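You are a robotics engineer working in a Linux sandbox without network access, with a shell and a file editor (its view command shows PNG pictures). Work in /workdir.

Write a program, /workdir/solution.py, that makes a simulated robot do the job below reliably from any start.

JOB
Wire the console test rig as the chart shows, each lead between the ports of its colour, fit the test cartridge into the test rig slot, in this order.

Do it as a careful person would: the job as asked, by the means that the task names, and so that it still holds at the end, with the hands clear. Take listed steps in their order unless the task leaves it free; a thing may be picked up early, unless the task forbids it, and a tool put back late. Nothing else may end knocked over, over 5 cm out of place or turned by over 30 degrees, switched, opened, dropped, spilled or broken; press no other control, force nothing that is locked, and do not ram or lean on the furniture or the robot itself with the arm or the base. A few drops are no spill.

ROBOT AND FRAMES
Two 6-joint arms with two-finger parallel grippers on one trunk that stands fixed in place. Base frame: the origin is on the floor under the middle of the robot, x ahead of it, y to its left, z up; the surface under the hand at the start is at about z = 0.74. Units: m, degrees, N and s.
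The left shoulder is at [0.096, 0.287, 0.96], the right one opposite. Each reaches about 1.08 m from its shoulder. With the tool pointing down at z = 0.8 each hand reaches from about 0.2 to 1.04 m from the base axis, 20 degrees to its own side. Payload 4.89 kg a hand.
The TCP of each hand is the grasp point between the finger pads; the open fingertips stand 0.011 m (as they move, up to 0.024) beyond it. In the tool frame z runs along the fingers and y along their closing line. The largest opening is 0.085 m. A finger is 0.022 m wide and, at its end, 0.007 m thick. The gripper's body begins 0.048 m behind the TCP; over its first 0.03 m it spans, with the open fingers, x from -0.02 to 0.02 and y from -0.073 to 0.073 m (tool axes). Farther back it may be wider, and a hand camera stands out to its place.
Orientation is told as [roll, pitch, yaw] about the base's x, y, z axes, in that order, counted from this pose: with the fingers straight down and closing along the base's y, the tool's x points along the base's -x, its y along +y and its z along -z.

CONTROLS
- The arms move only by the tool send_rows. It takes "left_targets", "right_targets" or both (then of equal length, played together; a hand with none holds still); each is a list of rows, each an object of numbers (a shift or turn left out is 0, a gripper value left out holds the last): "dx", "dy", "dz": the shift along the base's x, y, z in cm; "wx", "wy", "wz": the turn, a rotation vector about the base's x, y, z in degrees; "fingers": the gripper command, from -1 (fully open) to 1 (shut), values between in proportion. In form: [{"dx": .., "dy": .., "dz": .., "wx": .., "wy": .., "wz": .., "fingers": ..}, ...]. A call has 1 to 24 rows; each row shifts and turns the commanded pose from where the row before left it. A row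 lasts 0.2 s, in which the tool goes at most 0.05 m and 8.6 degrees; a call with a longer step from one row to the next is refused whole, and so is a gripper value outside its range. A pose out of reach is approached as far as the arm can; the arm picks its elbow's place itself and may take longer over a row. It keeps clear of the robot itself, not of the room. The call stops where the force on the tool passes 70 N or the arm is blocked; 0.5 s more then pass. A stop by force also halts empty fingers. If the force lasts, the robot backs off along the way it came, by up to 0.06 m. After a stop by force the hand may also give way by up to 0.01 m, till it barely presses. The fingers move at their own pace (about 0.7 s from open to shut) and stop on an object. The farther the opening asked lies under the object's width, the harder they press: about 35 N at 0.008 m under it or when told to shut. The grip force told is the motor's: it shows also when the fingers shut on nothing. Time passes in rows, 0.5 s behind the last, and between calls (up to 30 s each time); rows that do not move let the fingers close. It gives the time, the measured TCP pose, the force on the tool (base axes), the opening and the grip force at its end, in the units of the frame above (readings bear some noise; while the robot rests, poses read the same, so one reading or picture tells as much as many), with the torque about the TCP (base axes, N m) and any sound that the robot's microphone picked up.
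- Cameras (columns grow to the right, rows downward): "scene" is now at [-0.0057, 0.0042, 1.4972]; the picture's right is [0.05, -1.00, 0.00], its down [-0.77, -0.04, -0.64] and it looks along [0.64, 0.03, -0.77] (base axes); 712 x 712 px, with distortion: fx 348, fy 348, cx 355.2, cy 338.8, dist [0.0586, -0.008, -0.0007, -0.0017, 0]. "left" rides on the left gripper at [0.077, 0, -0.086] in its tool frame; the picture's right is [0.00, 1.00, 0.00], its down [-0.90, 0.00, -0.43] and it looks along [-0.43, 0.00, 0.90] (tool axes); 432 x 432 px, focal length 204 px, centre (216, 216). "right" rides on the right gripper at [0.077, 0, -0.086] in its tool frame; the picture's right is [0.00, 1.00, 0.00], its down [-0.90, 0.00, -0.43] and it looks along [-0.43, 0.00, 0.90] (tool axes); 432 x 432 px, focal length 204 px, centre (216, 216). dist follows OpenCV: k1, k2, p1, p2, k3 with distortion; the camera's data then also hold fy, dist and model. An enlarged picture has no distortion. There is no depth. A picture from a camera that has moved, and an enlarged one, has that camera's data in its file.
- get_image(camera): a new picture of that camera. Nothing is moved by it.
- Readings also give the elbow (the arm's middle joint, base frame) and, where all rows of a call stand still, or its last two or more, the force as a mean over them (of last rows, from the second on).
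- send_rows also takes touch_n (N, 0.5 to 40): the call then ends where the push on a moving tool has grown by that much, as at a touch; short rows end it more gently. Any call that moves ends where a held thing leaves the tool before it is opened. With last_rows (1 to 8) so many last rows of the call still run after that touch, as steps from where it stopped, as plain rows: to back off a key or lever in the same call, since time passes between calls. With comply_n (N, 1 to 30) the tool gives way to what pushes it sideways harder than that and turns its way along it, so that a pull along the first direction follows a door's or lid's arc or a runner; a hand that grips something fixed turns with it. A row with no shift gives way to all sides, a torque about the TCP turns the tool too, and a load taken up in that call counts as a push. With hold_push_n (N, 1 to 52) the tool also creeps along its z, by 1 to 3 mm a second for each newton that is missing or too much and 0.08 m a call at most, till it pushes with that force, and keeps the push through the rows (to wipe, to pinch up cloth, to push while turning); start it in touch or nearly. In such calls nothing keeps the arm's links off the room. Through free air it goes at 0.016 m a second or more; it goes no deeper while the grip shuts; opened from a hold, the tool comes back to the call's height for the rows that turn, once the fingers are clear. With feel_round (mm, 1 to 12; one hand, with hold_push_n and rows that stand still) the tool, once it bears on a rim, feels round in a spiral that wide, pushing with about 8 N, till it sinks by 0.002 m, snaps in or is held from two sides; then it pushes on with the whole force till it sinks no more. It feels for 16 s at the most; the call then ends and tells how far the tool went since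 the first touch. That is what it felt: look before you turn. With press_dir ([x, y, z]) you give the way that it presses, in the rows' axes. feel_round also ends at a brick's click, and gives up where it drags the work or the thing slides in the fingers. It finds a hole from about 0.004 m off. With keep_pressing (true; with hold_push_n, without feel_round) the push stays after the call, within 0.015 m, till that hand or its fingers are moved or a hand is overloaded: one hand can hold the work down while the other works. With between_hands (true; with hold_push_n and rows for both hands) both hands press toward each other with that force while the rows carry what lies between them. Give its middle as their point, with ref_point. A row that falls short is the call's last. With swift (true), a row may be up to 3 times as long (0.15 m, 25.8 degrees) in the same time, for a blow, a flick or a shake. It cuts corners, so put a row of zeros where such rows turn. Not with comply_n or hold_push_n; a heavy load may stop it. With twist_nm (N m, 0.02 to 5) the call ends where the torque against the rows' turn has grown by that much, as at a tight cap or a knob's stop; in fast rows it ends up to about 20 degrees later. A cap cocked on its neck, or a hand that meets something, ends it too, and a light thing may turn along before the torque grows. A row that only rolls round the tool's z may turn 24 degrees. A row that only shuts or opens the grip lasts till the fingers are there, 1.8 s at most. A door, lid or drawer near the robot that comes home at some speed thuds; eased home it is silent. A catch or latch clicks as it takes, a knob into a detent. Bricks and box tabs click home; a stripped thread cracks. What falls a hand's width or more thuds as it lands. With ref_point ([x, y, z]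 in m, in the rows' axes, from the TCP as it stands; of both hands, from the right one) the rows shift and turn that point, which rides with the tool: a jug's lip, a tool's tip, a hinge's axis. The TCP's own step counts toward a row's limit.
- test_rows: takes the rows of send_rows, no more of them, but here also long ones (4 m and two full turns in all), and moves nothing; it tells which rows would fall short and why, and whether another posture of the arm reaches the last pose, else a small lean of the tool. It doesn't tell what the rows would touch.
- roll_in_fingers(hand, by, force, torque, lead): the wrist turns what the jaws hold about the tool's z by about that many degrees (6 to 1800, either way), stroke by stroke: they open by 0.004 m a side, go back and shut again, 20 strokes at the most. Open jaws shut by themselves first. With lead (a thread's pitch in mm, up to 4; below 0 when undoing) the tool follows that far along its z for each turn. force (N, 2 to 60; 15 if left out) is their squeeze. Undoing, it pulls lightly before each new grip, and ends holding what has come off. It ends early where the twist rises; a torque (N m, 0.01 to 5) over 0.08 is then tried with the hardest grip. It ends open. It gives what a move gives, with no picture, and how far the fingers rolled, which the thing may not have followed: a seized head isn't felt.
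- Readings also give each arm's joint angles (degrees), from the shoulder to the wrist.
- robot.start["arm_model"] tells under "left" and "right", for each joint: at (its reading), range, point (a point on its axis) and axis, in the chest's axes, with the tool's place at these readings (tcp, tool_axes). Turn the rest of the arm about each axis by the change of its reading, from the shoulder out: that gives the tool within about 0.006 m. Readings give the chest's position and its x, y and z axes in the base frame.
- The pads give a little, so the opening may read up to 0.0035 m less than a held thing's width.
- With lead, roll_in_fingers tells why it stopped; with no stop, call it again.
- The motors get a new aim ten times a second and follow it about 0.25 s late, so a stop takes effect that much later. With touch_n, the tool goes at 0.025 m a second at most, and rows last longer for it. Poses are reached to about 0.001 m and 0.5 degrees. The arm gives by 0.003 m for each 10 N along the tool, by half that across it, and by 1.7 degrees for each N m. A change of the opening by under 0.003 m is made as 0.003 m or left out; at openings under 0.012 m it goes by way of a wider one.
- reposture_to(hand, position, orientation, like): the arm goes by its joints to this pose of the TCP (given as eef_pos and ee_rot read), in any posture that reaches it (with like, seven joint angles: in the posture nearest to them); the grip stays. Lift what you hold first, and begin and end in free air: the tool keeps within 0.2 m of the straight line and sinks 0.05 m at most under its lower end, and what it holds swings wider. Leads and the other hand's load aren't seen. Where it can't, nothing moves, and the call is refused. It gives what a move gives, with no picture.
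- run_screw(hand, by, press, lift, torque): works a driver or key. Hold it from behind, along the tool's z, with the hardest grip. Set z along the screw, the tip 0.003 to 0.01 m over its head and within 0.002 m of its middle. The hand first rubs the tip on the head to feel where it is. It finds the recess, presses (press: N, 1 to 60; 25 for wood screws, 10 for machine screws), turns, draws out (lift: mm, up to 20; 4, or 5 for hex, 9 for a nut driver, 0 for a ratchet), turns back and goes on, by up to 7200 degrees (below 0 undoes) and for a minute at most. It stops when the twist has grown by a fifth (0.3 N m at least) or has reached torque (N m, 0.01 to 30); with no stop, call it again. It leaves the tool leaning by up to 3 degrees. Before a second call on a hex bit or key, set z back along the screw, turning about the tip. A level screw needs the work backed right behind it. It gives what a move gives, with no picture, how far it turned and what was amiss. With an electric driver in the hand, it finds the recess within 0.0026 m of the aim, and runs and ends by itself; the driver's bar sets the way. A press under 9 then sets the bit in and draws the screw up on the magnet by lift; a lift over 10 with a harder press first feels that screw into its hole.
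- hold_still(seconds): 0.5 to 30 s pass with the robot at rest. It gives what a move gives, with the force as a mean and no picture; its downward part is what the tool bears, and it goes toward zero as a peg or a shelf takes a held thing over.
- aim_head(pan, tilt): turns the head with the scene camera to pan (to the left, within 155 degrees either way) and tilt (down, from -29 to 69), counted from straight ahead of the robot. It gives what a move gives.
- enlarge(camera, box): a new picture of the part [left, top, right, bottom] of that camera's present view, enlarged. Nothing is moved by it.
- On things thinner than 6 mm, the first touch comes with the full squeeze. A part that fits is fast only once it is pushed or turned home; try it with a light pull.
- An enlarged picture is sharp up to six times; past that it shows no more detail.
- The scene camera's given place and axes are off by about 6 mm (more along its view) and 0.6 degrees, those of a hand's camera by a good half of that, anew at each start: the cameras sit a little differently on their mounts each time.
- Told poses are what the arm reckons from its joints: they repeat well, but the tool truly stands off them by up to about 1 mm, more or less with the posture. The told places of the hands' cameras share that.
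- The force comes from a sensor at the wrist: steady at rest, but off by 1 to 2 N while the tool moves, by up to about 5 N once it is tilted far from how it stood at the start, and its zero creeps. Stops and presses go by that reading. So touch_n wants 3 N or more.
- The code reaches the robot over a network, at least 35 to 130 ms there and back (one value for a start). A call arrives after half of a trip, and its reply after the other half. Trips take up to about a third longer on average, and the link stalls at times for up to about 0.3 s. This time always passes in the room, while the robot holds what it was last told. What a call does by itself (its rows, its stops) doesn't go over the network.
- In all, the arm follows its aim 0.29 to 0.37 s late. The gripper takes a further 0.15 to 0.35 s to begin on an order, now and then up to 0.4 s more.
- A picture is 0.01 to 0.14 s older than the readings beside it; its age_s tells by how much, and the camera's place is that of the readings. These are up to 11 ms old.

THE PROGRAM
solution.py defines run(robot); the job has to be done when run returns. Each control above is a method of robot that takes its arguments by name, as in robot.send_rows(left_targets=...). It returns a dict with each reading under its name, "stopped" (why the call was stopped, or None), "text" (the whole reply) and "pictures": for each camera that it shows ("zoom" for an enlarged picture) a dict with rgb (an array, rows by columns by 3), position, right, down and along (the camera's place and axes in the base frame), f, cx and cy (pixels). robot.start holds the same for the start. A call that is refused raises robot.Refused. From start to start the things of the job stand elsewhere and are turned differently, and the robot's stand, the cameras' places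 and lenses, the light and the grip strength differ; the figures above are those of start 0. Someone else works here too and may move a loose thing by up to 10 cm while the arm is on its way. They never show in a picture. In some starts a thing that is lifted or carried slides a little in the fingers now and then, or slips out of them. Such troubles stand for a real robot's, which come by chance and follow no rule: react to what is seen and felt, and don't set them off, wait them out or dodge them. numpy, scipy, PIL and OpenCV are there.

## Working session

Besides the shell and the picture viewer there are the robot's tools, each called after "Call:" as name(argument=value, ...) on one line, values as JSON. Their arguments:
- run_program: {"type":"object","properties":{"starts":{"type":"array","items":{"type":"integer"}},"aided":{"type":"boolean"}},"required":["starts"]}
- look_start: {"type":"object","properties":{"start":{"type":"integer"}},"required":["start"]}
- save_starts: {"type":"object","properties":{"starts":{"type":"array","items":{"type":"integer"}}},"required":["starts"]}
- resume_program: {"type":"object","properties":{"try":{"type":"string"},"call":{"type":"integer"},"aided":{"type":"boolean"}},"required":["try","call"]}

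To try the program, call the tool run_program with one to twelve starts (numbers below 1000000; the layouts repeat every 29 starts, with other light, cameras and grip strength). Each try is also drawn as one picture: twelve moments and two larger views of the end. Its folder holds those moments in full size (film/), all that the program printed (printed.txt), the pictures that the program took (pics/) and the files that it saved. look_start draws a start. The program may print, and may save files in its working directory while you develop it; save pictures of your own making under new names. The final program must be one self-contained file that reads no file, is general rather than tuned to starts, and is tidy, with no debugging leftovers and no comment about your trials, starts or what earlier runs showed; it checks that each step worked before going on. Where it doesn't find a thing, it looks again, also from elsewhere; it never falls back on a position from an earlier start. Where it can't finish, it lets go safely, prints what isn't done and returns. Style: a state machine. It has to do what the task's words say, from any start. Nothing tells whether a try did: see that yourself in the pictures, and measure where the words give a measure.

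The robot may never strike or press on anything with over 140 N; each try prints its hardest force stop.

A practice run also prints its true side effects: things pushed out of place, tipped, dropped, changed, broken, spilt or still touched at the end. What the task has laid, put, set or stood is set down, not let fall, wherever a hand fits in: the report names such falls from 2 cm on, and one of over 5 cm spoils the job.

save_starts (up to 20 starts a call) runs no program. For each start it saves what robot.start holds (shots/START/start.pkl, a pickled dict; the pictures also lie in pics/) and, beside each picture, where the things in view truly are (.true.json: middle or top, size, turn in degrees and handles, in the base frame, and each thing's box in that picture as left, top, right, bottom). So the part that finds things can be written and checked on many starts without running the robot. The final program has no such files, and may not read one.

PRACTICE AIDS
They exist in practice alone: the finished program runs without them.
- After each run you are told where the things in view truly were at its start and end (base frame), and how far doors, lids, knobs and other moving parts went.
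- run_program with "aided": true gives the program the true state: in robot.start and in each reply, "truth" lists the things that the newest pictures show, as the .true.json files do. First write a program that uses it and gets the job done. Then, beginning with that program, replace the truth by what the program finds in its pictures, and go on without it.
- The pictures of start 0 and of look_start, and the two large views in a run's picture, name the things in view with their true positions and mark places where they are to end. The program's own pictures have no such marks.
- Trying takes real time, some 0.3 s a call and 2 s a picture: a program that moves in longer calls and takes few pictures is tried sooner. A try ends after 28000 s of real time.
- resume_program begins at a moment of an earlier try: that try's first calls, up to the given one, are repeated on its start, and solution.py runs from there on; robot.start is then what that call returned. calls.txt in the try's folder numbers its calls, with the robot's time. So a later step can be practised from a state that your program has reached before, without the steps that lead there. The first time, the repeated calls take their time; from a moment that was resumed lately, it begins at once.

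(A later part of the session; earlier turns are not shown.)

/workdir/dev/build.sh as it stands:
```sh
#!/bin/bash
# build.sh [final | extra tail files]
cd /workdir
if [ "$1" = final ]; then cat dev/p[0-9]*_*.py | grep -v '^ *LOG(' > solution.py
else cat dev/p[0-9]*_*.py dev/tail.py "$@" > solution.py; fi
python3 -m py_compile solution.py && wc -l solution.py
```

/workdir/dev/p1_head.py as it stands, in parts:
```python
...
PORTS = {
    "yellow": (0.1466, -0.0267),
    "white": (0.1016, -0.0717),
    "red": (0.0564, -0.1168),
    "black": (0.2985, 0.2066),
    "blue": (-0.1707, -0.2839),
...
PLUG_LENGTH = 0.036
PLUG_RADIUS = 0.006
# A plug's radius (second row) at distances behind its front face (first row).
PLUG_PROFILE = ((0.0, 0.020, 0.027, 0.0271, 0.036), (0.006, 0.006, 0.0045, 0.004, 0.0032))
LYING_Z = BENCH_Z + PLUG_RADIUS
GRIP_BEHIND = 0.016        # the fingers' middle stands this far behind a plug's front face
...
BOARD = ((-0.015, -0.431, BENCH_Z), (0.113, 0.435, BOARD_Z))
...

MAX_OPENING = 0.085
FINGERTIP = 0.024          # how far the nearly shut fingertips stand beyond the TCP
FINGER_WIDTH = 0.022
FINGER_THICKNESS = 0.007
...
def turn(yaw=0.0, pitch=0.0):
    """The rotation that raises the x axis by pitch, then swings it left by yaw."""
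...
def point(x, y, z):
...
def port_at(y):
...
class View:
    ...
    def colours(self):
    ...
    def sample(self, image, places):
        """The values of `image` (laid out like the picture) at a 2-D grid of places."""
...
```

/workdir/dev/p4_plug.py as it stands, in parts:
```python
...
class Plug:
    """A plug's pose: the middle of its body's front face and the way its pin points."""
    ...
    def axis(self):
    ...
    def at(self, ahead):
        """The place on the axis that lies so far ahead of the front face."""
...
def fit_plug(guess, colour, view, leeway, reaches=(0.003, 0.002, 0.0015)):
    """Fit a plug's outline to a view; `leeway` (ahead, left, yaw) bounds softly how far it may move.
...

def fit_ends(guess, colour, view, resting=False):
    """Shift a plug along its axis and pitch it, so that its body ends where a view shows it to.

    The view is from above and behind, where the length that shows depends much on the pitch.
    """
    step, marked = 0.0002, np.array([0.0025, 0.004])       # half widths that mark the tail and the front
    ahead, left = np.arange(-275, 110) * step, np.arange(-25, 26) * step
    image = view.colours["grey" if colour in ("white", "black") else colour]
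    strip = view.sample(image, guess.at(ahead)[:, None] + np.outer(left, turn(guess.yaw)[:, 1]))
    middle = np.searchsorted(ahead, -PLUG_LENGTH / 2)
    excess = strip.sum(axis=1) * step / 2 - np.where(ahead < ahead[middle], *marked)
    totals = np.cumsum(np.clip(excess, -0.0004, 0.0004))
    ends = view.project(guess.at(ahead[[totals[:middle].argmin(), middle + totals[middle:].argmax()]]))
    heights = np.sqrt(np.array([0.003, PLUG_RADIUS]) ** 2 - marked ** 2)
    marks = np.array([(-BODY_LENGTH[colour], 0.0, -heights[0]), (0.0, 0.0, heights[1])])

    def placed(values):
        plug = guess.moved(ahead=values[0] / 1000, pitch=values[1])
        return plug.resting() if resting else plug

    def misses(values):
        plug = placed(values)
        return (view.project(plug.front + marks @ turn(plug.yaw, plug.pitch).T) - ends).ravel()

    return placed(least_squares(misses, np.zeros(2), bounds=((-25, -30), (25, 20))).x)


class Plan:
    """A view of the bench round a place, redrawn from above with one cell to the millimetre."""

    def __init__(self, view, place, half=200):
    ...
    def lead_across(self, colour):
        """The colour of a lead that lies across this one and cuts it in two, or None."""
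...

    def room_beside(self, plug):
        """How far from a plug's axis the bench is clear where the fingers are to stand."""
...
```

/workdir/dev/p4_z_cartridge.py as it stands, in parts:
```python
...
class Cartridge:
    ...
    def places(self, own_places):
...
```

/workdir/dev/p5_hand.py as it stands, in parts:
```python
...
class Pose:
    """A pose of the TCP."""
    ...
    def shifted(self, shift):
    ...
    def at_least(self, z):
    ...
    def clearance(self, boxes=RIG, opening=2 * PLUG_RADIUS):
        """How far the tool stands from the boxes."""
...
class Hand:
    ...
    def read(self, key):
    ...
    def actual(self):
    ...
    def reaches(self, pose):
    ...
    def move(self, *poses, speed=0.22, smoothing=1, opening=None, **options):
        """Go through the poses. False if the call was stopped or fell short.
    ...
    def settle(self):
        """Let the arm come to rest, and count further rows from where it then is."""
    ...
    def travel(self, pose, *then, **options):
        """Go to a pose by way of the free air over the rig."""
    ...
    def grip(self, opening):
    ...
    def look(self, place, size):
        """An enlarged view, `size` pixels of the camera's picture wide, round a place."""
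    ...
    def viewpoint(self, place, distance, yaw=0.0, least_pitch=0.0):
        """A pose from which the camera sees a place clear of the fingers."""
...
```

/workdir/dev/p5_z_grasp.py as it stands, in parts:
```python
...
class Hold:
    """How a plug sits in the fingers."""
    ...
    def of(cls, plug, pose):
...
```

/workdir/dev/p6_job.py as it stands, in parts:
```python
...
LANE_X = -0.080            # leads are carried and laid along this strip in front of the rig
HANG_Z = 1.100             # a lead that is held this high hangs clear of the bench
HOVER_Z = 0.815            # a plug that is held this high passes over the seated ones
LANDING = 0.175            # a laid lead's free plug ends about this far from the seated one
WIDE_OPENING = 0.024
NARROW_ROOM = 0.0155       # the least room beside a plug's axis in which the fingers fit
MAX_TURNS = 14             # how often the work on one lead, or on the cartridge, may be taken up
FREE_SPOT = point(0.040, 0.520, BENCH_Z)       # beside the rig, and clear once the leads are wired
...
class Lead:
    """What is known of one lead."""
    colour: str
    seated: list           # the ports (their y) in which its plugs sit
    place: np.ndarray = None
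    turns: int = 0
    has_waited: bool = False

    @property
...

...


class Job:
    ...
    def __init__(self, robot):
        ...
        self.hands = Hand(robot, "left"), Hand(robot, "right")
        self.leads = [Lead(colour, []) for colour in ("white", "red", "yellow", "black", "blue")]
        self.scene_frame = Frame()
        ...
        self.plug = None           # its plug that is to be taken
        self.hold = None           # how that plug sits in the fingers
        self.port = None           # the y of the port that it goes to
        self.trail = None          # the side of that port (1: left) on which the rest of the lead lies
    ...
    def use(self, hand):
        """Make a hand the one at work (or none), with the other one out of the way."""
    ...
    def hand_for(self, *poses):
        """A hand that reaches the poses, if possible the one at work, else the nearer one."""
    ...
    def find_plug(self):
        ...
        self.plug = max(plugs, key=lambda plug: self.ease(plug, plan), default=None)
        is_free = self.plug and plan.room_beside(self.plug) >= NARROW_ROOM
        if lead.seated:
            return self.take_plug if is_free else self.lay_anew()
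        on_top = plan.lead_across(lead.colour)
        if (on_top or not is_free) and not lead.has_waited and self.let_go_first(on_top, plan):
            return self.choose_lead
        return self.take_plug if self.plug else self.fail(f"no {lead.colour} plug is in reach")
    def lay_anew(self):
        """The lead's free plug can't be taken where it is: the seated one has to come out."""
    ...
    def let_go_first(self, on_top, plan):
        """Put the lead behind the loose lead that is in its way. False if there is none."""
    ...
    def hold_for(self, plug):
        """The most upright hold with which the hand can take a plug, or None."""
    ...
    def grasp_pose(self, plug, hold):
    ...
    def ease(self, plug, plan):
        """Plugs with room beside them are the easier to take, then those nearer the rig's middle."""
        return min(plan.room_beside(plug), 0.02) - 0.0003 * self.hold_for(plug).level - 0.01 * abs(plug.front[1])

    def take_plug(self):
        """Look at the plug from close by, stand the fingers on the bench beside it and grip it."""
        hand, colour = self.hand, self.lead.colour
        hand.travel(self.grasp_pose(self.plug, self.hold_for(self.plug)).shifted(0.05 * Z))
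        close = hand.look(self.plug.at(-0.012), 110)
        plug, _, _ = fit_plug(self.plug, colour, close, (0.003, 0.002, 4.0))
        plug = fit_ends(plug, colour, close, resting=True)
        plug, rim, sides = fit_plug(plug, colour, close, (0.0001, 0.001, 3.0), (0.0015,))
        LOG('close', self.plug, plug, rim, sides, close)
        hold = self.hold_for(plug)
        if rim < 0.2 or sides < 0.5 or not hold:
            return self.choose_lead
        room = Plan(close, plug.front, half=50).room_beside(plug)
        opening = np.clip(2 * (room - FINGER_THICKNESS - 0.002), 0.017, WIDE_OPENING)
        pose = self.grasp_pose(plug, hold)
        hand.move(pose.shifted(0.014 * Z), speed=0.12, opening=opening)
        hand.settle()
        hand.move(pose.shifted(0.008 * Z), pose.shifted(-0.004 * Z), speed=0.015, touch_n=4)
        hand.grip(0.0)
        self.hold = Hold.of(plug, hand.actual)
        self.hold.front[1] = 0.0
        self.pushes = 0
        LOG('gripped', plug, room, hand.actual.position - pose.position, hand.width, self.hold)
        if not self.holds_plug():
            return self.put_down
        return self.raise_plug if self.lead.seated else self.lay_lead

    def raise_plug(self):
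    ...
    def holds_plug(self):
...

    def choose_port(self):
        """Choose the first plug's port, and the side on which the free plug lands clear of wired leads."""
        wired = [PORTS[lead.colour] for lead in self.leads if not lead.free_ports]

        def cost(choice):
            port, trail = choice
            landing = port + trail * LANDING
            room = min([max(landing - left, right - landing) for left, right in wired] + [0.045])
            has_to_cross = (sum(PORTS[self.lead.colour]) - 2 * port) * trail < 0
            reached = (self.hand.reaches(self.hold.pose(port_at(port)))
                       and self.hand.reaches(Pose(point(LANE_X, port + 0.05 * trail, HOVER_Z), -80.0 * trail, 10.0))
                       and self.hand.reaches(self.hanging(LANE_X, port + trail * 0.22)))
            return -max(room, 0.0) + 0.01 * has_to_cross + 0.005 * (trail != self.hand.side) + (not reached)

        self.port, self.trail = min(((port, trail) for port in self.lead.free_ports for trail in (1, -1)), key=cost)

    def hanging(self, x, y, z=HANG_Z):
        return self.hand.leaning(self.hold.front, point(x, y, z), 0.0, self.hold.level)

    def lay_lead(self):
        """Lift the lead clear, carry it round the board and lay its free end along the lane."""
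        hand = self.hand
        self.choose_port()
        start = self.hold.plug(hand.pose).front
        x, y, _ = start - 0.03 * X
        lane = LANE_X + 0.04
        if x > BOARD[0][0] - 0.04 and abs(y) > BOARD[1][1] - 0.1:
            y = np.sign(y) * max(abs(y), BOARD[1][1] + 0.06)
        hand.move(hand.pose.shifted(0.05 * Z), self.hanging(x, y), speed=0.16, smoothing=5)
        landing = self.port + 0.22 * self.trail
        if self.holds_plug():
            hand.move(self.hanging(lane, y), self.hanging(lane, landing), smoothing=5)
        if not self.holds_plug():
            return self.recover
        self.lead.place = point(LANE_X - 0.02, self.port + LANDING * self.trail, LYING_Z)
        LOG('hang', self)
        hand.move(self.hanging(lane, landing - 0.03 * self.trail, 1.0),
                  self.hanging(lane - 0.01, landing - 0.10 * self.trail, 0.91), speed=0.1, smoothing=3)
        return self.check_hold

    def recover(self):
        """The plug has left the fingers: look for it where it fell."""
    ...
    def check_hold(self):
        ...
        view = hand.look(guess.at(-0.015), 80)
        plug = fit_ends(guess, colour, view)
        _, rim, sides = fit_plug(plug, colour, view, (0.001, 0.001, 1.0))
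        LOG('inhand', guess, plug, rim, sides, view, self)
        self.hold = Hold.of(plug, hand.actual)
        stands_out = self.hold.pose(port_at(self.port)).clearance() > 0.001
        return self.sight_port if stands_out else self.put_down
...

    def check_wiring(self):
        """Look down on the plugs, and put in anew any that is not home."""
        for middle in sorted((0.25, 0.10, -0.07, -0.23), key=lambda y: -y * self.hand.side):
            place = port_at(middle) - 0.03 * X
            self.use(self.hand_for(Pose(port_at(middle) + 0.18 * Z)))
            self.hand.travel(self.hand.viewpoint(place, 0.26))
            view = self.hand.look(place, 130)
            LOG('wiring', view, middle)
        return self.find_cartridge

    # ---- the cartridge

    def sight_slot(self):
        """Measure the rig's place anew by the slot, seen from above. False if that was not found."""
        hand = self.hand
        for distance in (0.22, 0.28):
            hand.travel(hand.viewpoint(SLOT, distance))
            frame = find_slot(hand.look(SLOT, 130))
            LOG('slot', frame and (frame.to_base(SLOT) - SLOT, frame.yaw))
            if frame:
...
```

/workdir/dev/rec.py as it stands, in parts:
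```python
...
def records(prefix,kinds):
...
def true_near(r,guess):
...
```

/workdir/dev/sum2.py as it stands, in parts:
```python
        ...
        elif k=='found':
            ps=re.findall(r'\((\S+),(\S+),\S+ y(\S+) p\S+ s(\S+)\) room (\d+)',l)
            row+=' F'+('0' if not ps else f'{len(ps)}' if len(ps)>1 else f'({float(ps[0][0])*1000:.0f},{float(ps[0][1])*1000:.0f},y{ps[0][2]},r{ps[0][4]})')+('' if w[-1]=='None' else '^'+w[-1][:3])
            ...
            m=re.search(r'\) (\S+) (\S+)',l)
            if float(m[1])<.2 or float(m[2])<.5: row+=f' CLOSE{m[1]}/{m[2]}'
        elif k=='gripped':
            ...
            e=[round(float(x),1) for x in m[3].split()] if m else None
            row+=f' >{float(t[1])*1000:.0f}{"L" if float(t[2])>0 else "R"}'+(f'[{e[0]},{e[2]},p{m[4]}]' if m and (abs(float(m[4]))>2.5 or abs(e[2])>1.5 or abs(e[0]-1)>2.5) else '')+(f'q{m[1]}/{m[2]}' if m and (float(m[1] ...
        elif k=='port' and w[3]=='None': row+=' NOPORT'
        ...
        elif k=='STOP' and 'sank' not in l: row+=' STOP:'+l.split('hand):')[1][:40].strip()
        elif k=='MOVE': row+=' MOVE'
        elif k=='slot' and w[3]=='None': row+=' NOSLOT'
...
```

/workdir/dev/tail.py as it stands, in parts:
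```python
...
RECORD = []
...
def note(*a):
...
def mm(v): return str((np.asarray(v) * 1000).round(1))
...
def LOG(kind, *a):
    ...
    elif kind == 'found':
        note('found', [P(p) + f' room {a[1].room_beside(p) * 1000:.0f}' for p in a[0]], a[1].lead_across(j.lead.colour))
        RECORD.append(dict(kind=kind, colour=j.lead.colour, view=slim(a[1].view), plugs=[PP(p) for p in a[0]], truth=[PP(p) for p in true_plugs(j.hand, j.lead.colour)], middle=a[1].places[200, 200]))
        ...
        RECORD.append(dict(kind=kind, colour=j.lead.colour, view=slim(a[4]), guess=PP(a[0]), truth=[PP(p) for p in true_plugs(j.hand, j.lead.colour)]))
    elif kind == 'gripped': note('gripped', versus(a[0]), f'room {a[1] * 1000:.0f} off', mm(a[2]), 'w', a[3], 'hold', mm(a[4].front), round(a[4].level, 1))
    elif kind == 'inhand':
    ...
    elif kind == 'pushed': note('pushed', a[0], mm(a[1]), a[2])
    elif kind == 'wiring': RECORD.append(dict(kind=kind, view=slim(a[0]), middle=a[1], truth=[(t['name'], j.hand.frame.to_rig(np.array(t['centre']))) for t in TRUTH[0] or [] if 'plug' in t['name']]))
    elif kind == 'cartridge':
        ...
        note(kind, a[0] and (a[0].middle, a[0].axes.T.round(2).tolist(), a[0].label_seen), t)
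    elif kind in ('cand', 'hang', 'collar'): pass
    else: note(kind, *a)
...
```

```bash
cd /workdir
cp -r dev dev_015
python3 - <<'E'
import re
def sub(f,a,b,n=1):
    s=open(f).read(); assert s.count(a)>=1,(f,a); assert n==0 or s.count(a)==n,(f,a,s.count(a)); open(f,'w').write(s.replace(a,b))
f='dev/p4_plug.py'
sub(f,'''    image = view.colours["grey" if colour in ("white", "black") else colour]
    strip = view.sample(image, guess.at(ahead)[:, None] + np.outer(left, turn(guess.yaw)[:, 1]))
    middle = np.searchsorted(ahead, -PLUG_LENGTH / 2)
    excess = strip.sum(axis=1) * step / 2 - np.where(ahead < ahead[middle], *marked)
''','''    middle = np.searchsorted(ahead, -PLUG_LENGTH / 2)
    excess = half_widths(guess, colour, view, ahead, 0.005) - np.where(ahead < ahead[middle], *marked)
''')
sub(f,'''    step, marked = 0.0002, np.array([0.0025, 0.004])       # half widths that mark the tail and the front
    ahead, left = np.arange(-275, 110) * step, np.arange(-25, 26) * step
''','''    marked = np.array([0.0025, 0.004])         # half widths that mark the tail and the front
    ahead = np.arange(-0.055, 0.022, 0.0002)
''')
sub(f,'''def fit_ends(''','''def half_widths(plug, colour, view, ahead, most):
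    """Half the width that the colour has in a view, across places on a plug's axis."""
    left, step = np.linspace(-most, most, 51, retstep=True)
    image = view.colours["grey" if colour in ("white", "black") else colour]
    return view.sample(image, plug.at(ahead)[:, None] + np.outer(left, turn(plug.yaw)[:, 1])).sum(axis=1) * step / 2


def fit_ends(''')
sub(f,'''class Plan:''','''def is_borne_out(plug, colour, view):
    _, rim, sides = fit_plug(plug, colour, view, (0.0005, 0.001, 3.0), (0.0015,))
    return rim >= 0.2 and sides >= 0.4


def gap_at_port(y, colour, view):
    """How far a port's plug stands out, told by its tapering tail in a view from above. Infinite if it's gone."""
    behind, gaps = np.arange(0.020, 0.052, 0.0005), np.arange(-0.005, 0.015, 0.0005)
    radii = half_widths(Plug(port_at(y), 0.0), colour, view, -behind, 0.012)
    misses = radii - np.interp(behind - gaps[:, None], *PLUG_PROFILE, right=CORD_RADIUS)
    return gaps[misses.std(axis=1).argmin()] if radii.mean() > CORD_RADIUS else np.inf


class Plan:''')
s=open(f).read(); i=s.index('    def room_beside')
open(f,'w').write(s[:i]+'''    def footing(self, plug):
        """Where the fingers can stand on the bare bench, astride a plug or its cord, or None.

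        Gives how far that is behind the place of the grip, and their opening.
        """
        ahead, left, _ = ((self.places[self.clutter] - plug.at(-GRIP_BEHIND)) @ turn(plug.yaw)).T
        for back in np.arange(0.0, 0.06, 0.008):
            radius = np.interp(GRIP_BEHIND + back - FINGER_WIDTH / 2, *PLUG_PROFILE)
            for opening in (WIDE_OPENING, 0.020, 0.017, 0.013):
                beside = abs(abs(left) - (opening + FINGER_THICKNESS) / 2) < FINGER_THICKNESS / 2 + 0.001
                under = beside & (abs(ahead + back) < FINGER_WIDTH / 2 + 0.001)
                if opening > 2 * radius + 0.004 and under.sum() < 5:
                    return back, opening
        return None

''')
f='dev/p1_head.py'
sub(f,'PLUG_RADIUS = 0.006\n','PLUG_RADIUS = 0.006\nCORD_RADIUS = 0.0021\n')
sub(f,'MAX_OPENING = 0.085\n','MAX_OPENING = 0.085\nWIDE_OPENING = 0.024       # at which the fingers pass a plug with room to spare\n')
f='dev/p6_job.py'
sub(f,'''LANDING = 0.175            # a laid lead's free plug ends about this far from the seated one
WIDE_OPENING = 0.024
NARROW_ROOM = 0.0155       # the least room beside a plug's axis in which the fingers fit
''','''LANDING = 0.235            # a laid lead's free plug ends about this far from the seated one
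''')
sub(f,'''    seated: list           # the ports (their y) in which its plugs sit
    place: np.ndarray = None
''','''    seated: list           # the ports (their y) in which its plugs sit
    layings: list          # the ways (first port and trail) in which it has been laid
    place: np.ndarray = None
''')
sub(f,'''[Lead(colour, []) for colour in ("white", "red", "yellow", "black", "blue")]''','''[Lead(colour, [], []) for colour in ("blue", "red", "white", "yellow", "black")]''')
sub(f,'''        self.hold = None           # how that plug sits in the fingers
''','''        self.footing = None        # where the fingers can stand to take it
        self.hold = None           # how it sits in the fingers
''')
sub(f,'''        is_free = self.plug and plan.room_beside(self.plug) >= NARROW_ROOM
        if lead.seated:
            return self.take_plug if is_free else self.lay_anew()
        on_top = plan.lead_across(lead.colour)
        if (on_top or not is_free) and not lead.has_waited and self.let_go_first(on_top, plan):
''','''        self.footing = self.plug and plan.footing(self.plug)
        if lead.seated:
            return self.take_plug if self.footing or (self.plug and len(lead.layings) > 2) else self.lay_anew()
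        on_top = plan.lead_across(lead.colour)
        if (on_top or not self.footing) and not lead.has_waited and self.let_go_first(on_top, plan):
''')
sub(f,'''        return min(plan.room_beside(plug), 0.02) - 0.0003 * self.hold_for(plug).level - 0.01 * abs(plug.front[1])
''','''        back, opening = plan.footing(plug) or (0.06, 0.0)
        return (opening - back) / 2 - 0.0003 * self.hold_for(plug).level - 0.01 * abs(plug.front[1])
''')
s=open(f).read(); i=s.index('    def take_plug'); j=s.index('        hand.grip(0.0)',i)
open(f,'w').write(s[:i]+'''    def take_plug(self):
        """Look at the plug from close by, stand the fingers on the bench beside it and grip it.

        Where something lies too near, they come down farther back and slide forward.
        """
        hand, colour = self.hand, self.lead.colour
        hand.travel(self.grasp_pose(self.plug, self.hold_for(self.plug)).shifted(0.05 * Z))
        close = hand.look(self.plug.at(-0.012), 110)
        flat, _, _ = fit_plug(self.plug, colour, close, (0.003, 0.002, 4.0))
        fits = fit_ends(flat, colour, close, resting=True), flat
        plug = next((fit for fit in fits if is_borne_out(fit, colour, close) and self.hold_for(fit)), None)
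        LOG('close', self.plug, plug or flat, plug is not None, plug is not flat, close)
        if not plug:
            return self.choose_lead
        pose = self.grasp_pose(plug, self.hold_for(plug))
        back, opening = self.footing or (0.0, 0.017)
        behind = -back * turn(plug.yaw)[:, 0]
        if pose.shifted(behind).clearance() < 0.003:
            back, opening, behind = 0.0, 0.017, 0.0
        hand.move(pose.shifted(behind + 0.014 * Z), speed=0.12, opening=opening)
        hand.settle()
        hand.move(pose.shifted(behind + 0.008 * Z), pose.shifted(behind - 0.004 * Z), speed=0.015, touch_n=4)
        if back:
            pose = pose.at_least(hand.actual.position[2])
            hand.move(pose.shifted(behind + 0.0005 * Z), opening=0.018)
            hand.move(pose.shifted(0.0005 * Z), speed=0.02, touch_n=10)
'''+s[j:])
sub(f,"LOG('gripped', plug, room,","LOG('gripped', plug, (back, opening),")
s=open(f).read(); i=s.index('    def choose_port'); j=s.index('    def recover')
open(f,'w').write(s[:i]+'''    def choose_port(self):
        """Choose the first plug's port, and the side on which the free plug lands clear of wired leads."""
        wired = [PORTS[lead.colour] for lead in self.leads if not lead.free_ports]

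        def cost(choice):
            port, trail = choice
            landing = port + trail * LANDING
            room = min([max(landing - left, right - landing) for left, right in wired] + [0.045])
            has_to_cross = (sum(PORTS[self.lead.colour]) - 2 * port) * trail < 0
            reached = (self.hand.reaches(self.hold.pose(port_at(port)))
                       and self.hand.reaches(Pose(point(LANE_X, port + 0.05 * trail, HOVER_Z), -80.0 * trail, 10.0))
                       and self.hand.reaches(self.hanging(LANE_X, landing)))
            LOG('choice', choice, room, reached)
            return (-max(room, 0.0) + 0.01 * has_to_cross - 0.005 * trail + (not reached)
                    + 0.006 * self.lead.layings.count(choice))

        self.port, self.trail = min(product(self.lead.free_ports, (1, -1)), key=cost)
        self.lead.layings.append((self.port, self.trail))

    def hanging(self, x, y, z=HANG_Z):
        """A pose in which the held plug is at y and z, and the rest of its lead hangs down at x."""
        for nose_up in np.arange(0.0, 60.0 - self.hold.level, 5.0):
            pose = self.hold.pose(point(x + OVERHANG * np.cos(np.radians(nose_up)) ** 2, y, z), 0.0, nose_up)
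            if self.hand.reaches(pose):
                break
        return pose

    def lay_lead(self):
        """Lift the lead clear, carry it round the board and draw its free end along the lane."""
        hand = self.hand
        self.choose_port()
        x, y, _ = self.hold.plug(hand.pose).at(-0.1)
        if x > BOARD[0][0] - 0.1 and abs(y) > BOARD[1][1] - 0.1:
            y = np.sign(y) * max(abs(y), BOARD[1][1] + 0.06)
        hand.move(hand.pose.shifted(0.05 * Z), self.hanging(x, y), speed=0.16, smoothing=5)
        lane = LANE_X - (0.025, 0.045, 0.01)[(len(self.lead.layings) - 1) % 3]
        laying = [self.hanging(lane, self.port + self.trail * beside, z)
                  for beside, z in ((0.31, HANG_Z), (0.30, 1.02), (0.21, 0.98), (0.12, 0.91))]
        if self.holds_plug():
            hand.move(self.hanging(lane, y), laying[0], smoothing=5)
        if not self.holds_plug():
            return self.recover
        self.lead.place = point(LANE_X - 0.02, self.port + LANDING * self.trail, LYING_Z)
        LOG('hang', self)
        hand.move(*laying[1:], speed=0.1, smoothing=3)
        return self.check_hold

'''+s[j:])
sub(f,'HOVER_Z = 0.815 ','OVERHANG = 0.080           # it hangs down this far behind the front of a plug that is held level\nHOVER_Z = 0.815 ')
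sub(f,'''        plug = fit_ends(guess, colour, view)
        _, rim, sides = fit_plug(plug, colour, view, (0.001, 0.001, 1.0))
        LOG('inhand', guess, plug, rim, sides, view, self)
        self.hold = Hold.of(plug, hand.actual)
''','''        plug = fit_ends(guess, colour, view)
        LOG('inhand', guess, plug, *fit_plug(plug, colour, view, (0.0005, 0.001, 3.0), (0.0015,))[1:], view, self)
        if is_borne_out(plug, colour, view) or not is_borne_out(guess, colour, view) and abs(plug.pitch - guess.pitch) < 19:
            self.hold = Hold.of(plug, hand.actual)
''')
s=open(f).read(); i=s.index('    def check_wiring'); j=s.index('    # ---- the cartridge')
open(f,'w').write(s[:i]+'''    def check_wiring(self):
        """Look down on the plugs, and put in anew any that stands out farther than its neighbours."""
        for middle in sorted((0.25, 0.10, -0.07, -0.23), key=lambda y: -y * self.hand.side):
            place = port_at(middle) - 0.03 * X
            self.use(self.hand_for(Pose(port_at(middle) + 0.18 * Z)))
            self.hand.travel(self.hand.viewpoint(place, 0.26))
            view = self.hand.look(place, 140)
            plugs = [(lead, y, gap_at_port(y, lead.colour, view))
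                     for lead in self.leads for y in lead.seated if abs(y - middle) < 0.07]
            least = min(0.005, *(gap for _, _, gap in plugs))
            LOG('wiring', view, middle, [gap for _, _, gap in plugs])
            for lead, y, gap in plugs:
                if gap > least + 0.004 and self.redone.count(y) < 2:
                    self.lead, self.port, lead.place = lead, y, point(LANE_X, y, LYING_Z)
                    self.redone.append(y)
                    return self.unplug
        return self.find_cartridge

'''+s[j:])
f='dev/tail.py'
sub(f,"f' room {a[1].room_beside(p) * 1000:.0f}'","' room ' + ('%.0f/%.0f' % tuple(np.array(a[1].footing(p)) * 1000) if a[1].footing(p) else '0/0')")
sub(f,"f'room {a[1] * 1000:.0f} off'","'footing', mm(a[1]), 'off'")
sub(f,"elif kind == 'wiring': RECORD","elif kind == 'wiring': note('gaps', mm(a[2])); RECORD")
sub(f,"('cand', 'hang', 'collar')","('cand', 'hang', 'collar', 'choice')")
f='dev/sum2.py'
sub(f,r"room (\d+)",r"room (\S+?)\'")
sub(f,"        elif k=='MOVE': row+=' MOVE'","        elif k=='MOVE' and w[4]!='True': row+=' MOVE'\n        elif k=='gaps': row+=' '+l.split('gaps')[1].strip().replace(' ','')")
sub(f,"            m=re.search(r' w (\\S+)',l)\n","            m=re.search(r'footing \\[ *(\\S+)',l)\n            if m and float(m[1]): row+=' PLOUGH'+m[1]\n            m=re.search(r' w (\\S+)',l)\n")
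E
cd dev; cat > t11.py <<'E'
from rec import *
from collections import defaultdict
R=records(sys.argv[1],('wiring','close','inhand','found')); S=defaultdict(list)
for r in R:
    if r['kind']=='wiring':
        g=np.array([gap_at_port(y,c,r['view']) for c,ys in PORTS.items() for y in ys if abs(y-r['middle'])<0.07])*1000
        S['spread'].append(np.ptp(g)); S['least'].append(g.min())
        S['absent'].append(gap_at_port(r['middle']+(0.02 if abs(r['middle'])<.2 else 0),'red',r['view']))
    elif r['kind']=='found':
        p=Plan(r['view'],r['middle'])
        for q in r['plugs']:
            f=p.footing(Plug(*q))
            if f!=(0.0,0.024): print(r['run'],r['colour'],q[0],f)
    else:
        g=Plug(*r['guess']); v=r['view']; c=r['colour']
        if r['kind']=='close': g=fit_plug(g,c,v,(0.003,0.002,4.0))[0]
        p=fit_ends(g,c,v,resting=r['kind']=='close'); t=true_near(r,g)
        if not is_borne_out(p,c,v): print(r['run'],r['kind'],c,'not borne out',fit_plug(p,c,v,(0.0005,0.001,3.0),(0.0015,))[1:],is_borne_out(g,c,v),round(p.pitch-t.pitch),round(g.pitch-t.pitch))
for k in S: print(k,np.sort(S[k]))
E
python3 t11.py 015 | uniq | cut -c1-250
```

```text
015_start0 red [-0.0278  0.5558  0.746 ] (np.float64(0.0), 0.02)
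015_start0 yellow [0.0455 0.5082 0.746 ] None
015_start0 close yellow not borne out (np.float64(0.0), np.float64(0.4791666666666667)) True 20 0
015_start0 close yellow not borne out (np.float64(0.0), np.float64(0.5)) True 20 0
015_start0 close yellow not borne out (np.float64(0.0), np.float64(0.4791666666666667)) True 20 0
015_start0 close yellow not borne out (np.float64(0.0), np.float64(0.5)) True 20 0
015_start0 close yellow not borne out (np.float64(0.0), np.float64(0.4791666666666667)) True 20 0
015_start0 close yellow not borne out (np.float64(0.0), np.float64(0.5)) True 20 0
015_start0 close yellow not borne out (np.float64(0.0), np.float64(0.4791666666666667)) True 20 0
015_start0 close yellow not borne out (np.float64(0.0), np.float64(0.5)) True 20 0
015_start1 inhand white not borne out (np.float64(1.0), np.float64(0.3958333333333333)) False -1 -1
015_start10 white [ 0.0319 -0.5009  0.746 ] (np.float64(0.0), 0.02)
015_start10 inhand white not borne out (np.float64(0.8), np.float64(0.3958333333333333)) True -1 -1
015_start10 inhand black not borne out (np.float64(0.9), np.float64(0.25)) False -1 5
015_start10 inhand black not borne out (np.float64(0.8), np.float64(0.3333333333333333)) False -1 2
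015_start10 inhand black not borne out (np.float64(0.7), np.float64(0.3125)) False -1 -4
015_start11 inhand white not borne out (np.float64(1.0), np.float64(0.2916666666666667)) False 1 0
015_start2 inhand white not borne out (np.float64(1.0), np.float64(0.3541666666666667)) False -1 -3
015_start3 inhand white not borne out (np.float64(1.0), np.float64(0.22916666666666666)) False 1 0
015_start4 white [-0.0794 -0.4788  0.746 ] (np.float64(0.008), 0.024)
015_start4 inhand white not borne out (np.float64(1.0), np.float64(0.3958333333333333)) False -1 -1
015_start4 red [0.0286 0.5597 0.746 ] None
015_start4 inhand red not borne out (np.float64(1.0), np.float64(0.22916666666666666)) False 0 0
015_start4 black [0.0281 0.4879 0.746 ] (np.float64(0.016), 0.017)
015_start4 black [0.0296 0.4738 0.746 ] (np.float64(0.024), 0.02)
015_start4 black [0.0286 0.4881 0.746 ] (np.float64(0.016), 0.017)
015_start4 black [0.03   0.4735 0.746 ] (np.float64(0.024), 0.02)
015_start4 black [0.029  0.4883 0.746 ] (np.float64(0.016), 0.017)
015_start4 black [0.03   0.4739 0.746 ] (np.float64(0.024), 0.02)
015_start4 black [0.0292 0.4877 0.746 ] (np.float64(0.016), 0.017)
015_start4 black [0.0299 0.4734 0.746 ] (np.float64(0.024), 0.02)
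015_start4 black [0.0297 0.4882 0.746 ] (np.float64(0.016), 0.017)
015_start4 black [0.0302 0.4734 0.746 ] (np.float64(0.024), 0.02)
015_start4 black [0.0298 0.4885 0.746 ] (np.float64(0.016), 0.017)
015_start4 black [0.03   0.4738 0.746 ] (np.float64(0.024), 0.02)
015_start4 black [0.0301 0.4883 0.746 ] (np.float64(0.016), 0.017)
015_start4 black [0.03  0.474 0.746] (np.float64(0.024), 0.02)
015_start4 inhand black not borne out (np.float64(0.5), np.float64(0.1875)) False 0 2
015_start5 white [-0.0421 -0.4972  0.746 ] (np.float64(0.032), 0.024)
015_start5 inhand white not borne out (np.float64(1.0), np.float64(0.3541666666666667)) True -1 -1
015_start5 inhand white not borne out (np.float64(0.8), np.float64(0.3541666666666667)) False -1 -1
015_start5 red [-0.0224 -0.0821  0.746 ] (np.float64(0.032), 0.024)
015_start5 yellow [-0.066   0.0607  0.746 ] (np.float64(0.04), 0.02)
015_start5 yellow [-0.0824  0.0523  0.746 ] (np.float64(0.032), 0.024)
015_start5 yellow [-0.0671  0.0552  0.746 ] (np.float64(0.048), 0.013)
015_start5 yellow [-0.0615  0.0626  0.746 ] None
015_start5 yellow [-0.0686  0.0571  0.746 ] (np.float64(0.032), 0.024)
015_start5 yellow [-0.0709  0.0542  0.746 ] None
015_start5 yellow [-0.0935  0.0349  0.746 ] None
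015_start5 yellow [-0.0686  0.0543  0.746 ] None
015_start5 yellow [-0.0693  0.0595  0.746 ] (np.float64(0.056), 0.017)
015_start5 yellow [-0.0634  0.0583  0.746 ] (np.float64(0.0), 0.02)
015_start6 inhand white not borne out (np.float64(1.0), np.float64(0.3333333333333333)) False 0 -1
015_start6 inhand blue not borne out (np.float64(1.0), np.float64(0.2916666666666667)) False 0 -1
015_start6 inhand blue not borne out (np.float64(1.0), np.float64(0.1875)) False -3 -11
015_start6 inhand blue not borne out (np.float64(1.0), np.float64(0.25)) False -4 -5
015_start7 white [-0.011  -0.4959  0.746 ] (np.float64(0.04), 0.013)
015_start7 white [-0.0132 -0.4625  0.746 ] (np.float64(0.0), 0.02)
015_start7 inhand white not borne out (np.float64(0.9), np.float64(0.3125)) False -1 -1
015_start7 inhand black not borne out (np.float64(0.9), np.float64(0.2916666666666667)) False 1 3
015_start9 white [ 0.094  -0.5211  0.746 ] (np.float64(0.024), 0.017)
015_start9 inhand white not borne out (np.float64(1.0), np.float64(0.3125)) False 0 0
015_start9 red [-0.0974  0.4783  0.746 ] (np.float64(0.024), 0.02)
015_start9 black [0.1015 0.5125 0.746 ] (np.float64(0.016), 0.024)
015_start9 red [-0.0977  0.4785  0.746 ] (np.float64(0.024), 0.02)
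015_start9 black [0.094  0.5643 0.746 ] (np.float64(0.016), 0.024)
015_start9 yellow [-0.1262  0.2226  0.746 ] (np.float64(0.024), 0.024)
015_start9 yellow [-0.1236  0.2251  0.746 ] (np.float64(0.024), 0.024)
015_start9 yellow [-0.127   0.2324  0.746 ] (np.float64(0.032), 0.024)
015_start9 yellow [-0.1239  0.2253  0.746 ] (np.float64(0.024), 0.02)
015_start9 yellow [-0.1231  0.2267  0.746 ] (np.float64(0.024), 0.013)
015_start9 yellow [-0.1227  0.2276  0.746 ] (np.float64(0.032), 0.024)
015_start9 yellow [-0.123   0.2231  0.746 ] (np.float64(0.024), 0.024)
015_start9 yellow [-0.1213  0.2314  0.746 ] (np.float64(0.032), 0.024)
015_start9 yellow [-0.1227  0.2238  0.746 ] (np.float64(0.024), 0.024)
015_start9 yellow [-0.1216  0.2316  0.746 ] (np.float64(0.032), 0.024)
015_start9 yellow [-0.1221  0.2244  0.746 ] (np.float64(0.024), 0.024)
015_start9 yellow [-0.1216  0.2318  0.746 ] (np.float64(0.032), 0.024)
015_start9 yellow [-0.1219  0.2316  0.746 ] (np.float64(0.032), 0.024)
spread [0.  0.  0.  0.  0.  0.  0.  0.  0.  0.  0.  0.  0.  0.  0.  0.  0.  0.5 0.5 0.5 0.5 0.5 0.5 0.5 0.5 0.5 0.5 0.5 0.5 0.5 0.5 0.5 1.  1.  1.  2. ]
least [-1.  -0.5 -0.5 -0.5 -0.  -0.  -0.  -0.  -0.  -0.  -0.  -0.  -0.   0.5  0.5  0.5  0.5  0.5  0.5  0.5  0.5  0.5  1.   1.   1.   1.   1.   1.   1.   1.   1.
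  1.   1.5  1.5  2.   2.5]
absent [inf inf inf inf inf inf inf inf inf inf inf inf inf inf inf inf inf inf inf inf inf inf inf inf inf inf inf inf inf inf inf inf inf inf inf inf]
```

```bash
cd /workdir; cat > dev/ed.py <<'E'
def sub(f,a,b,n=1):
    f='/workdir/dev/'+f; s=open(f).read(); assert s.count(a)>=1,(f,a); assert n==0 or s.count(a)==n,(f,a,s.count(a)); open(f,'w').write(s.replace(a,b))
def between(f,a,b,new):
    f='/workdir/dev/'+f; s=open(f).read(); i=s.index(a); j=s.index(b,i) if b else len(s); open(f,'w').write(s[:i]+new+s[j:])
E
cd dev; python3 - <<'E'
from ed import *
sub('p4_plug.py','''def is_borne_out(plug, colour, view):
    _, rim, sides = fit_plug(plug, colour, view, (0.0005, 0.001, 3.0), (0.0015,))
    return rim >= 0.2 and sides >= 0.4
''','''def is_borne_out(plug, colour, view, least_sides=0.4):
    _, rim, sides = fit_plug(plug, colour, view, (0.0005, 0.001, 3.0), (0.0015,))
    return rim >= 0.2 and sides >= least_sides
''')
sub('p6_job.py','if is_borne_out(plug, colour, view) or not is_borne_out(guess, colour, view) and abs(plug.pitch - guess.pitch) < 19:','if is_borne_out(plug, colour, view, least_sides=0.0):')
sub('p6_job.py','''            hand.move(pose.shifted(behind + 0.0005 * Z), opening=0.018)
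            hand.move(pose.shifted(0.0005 * Z), speed=0.02, touch_n=10)
''','''            hand.move(pose.shifted(behind + 0.0005 * Z))
            hand.grip(0.018)
            hand.move(pose.shifted(0.0005 * Z), speed=0.015, touch_n=10)
''')
sub('sum2.py',"if float(m[1])<.2 or float(m[2])<.5: row+=f' CLOSE{m[1]}/{m[2]}'","row+=' CLOSEFAIL' if not float(m[1]) else '' if float(m[2]) else ' FLAT'")
sub('sum2.py',"float(m[1])<.2 or float(m[2])<.3","float(m[1])<.2")
E
cd ..; dev/build.sh
```

```text
1634 solution.py
```

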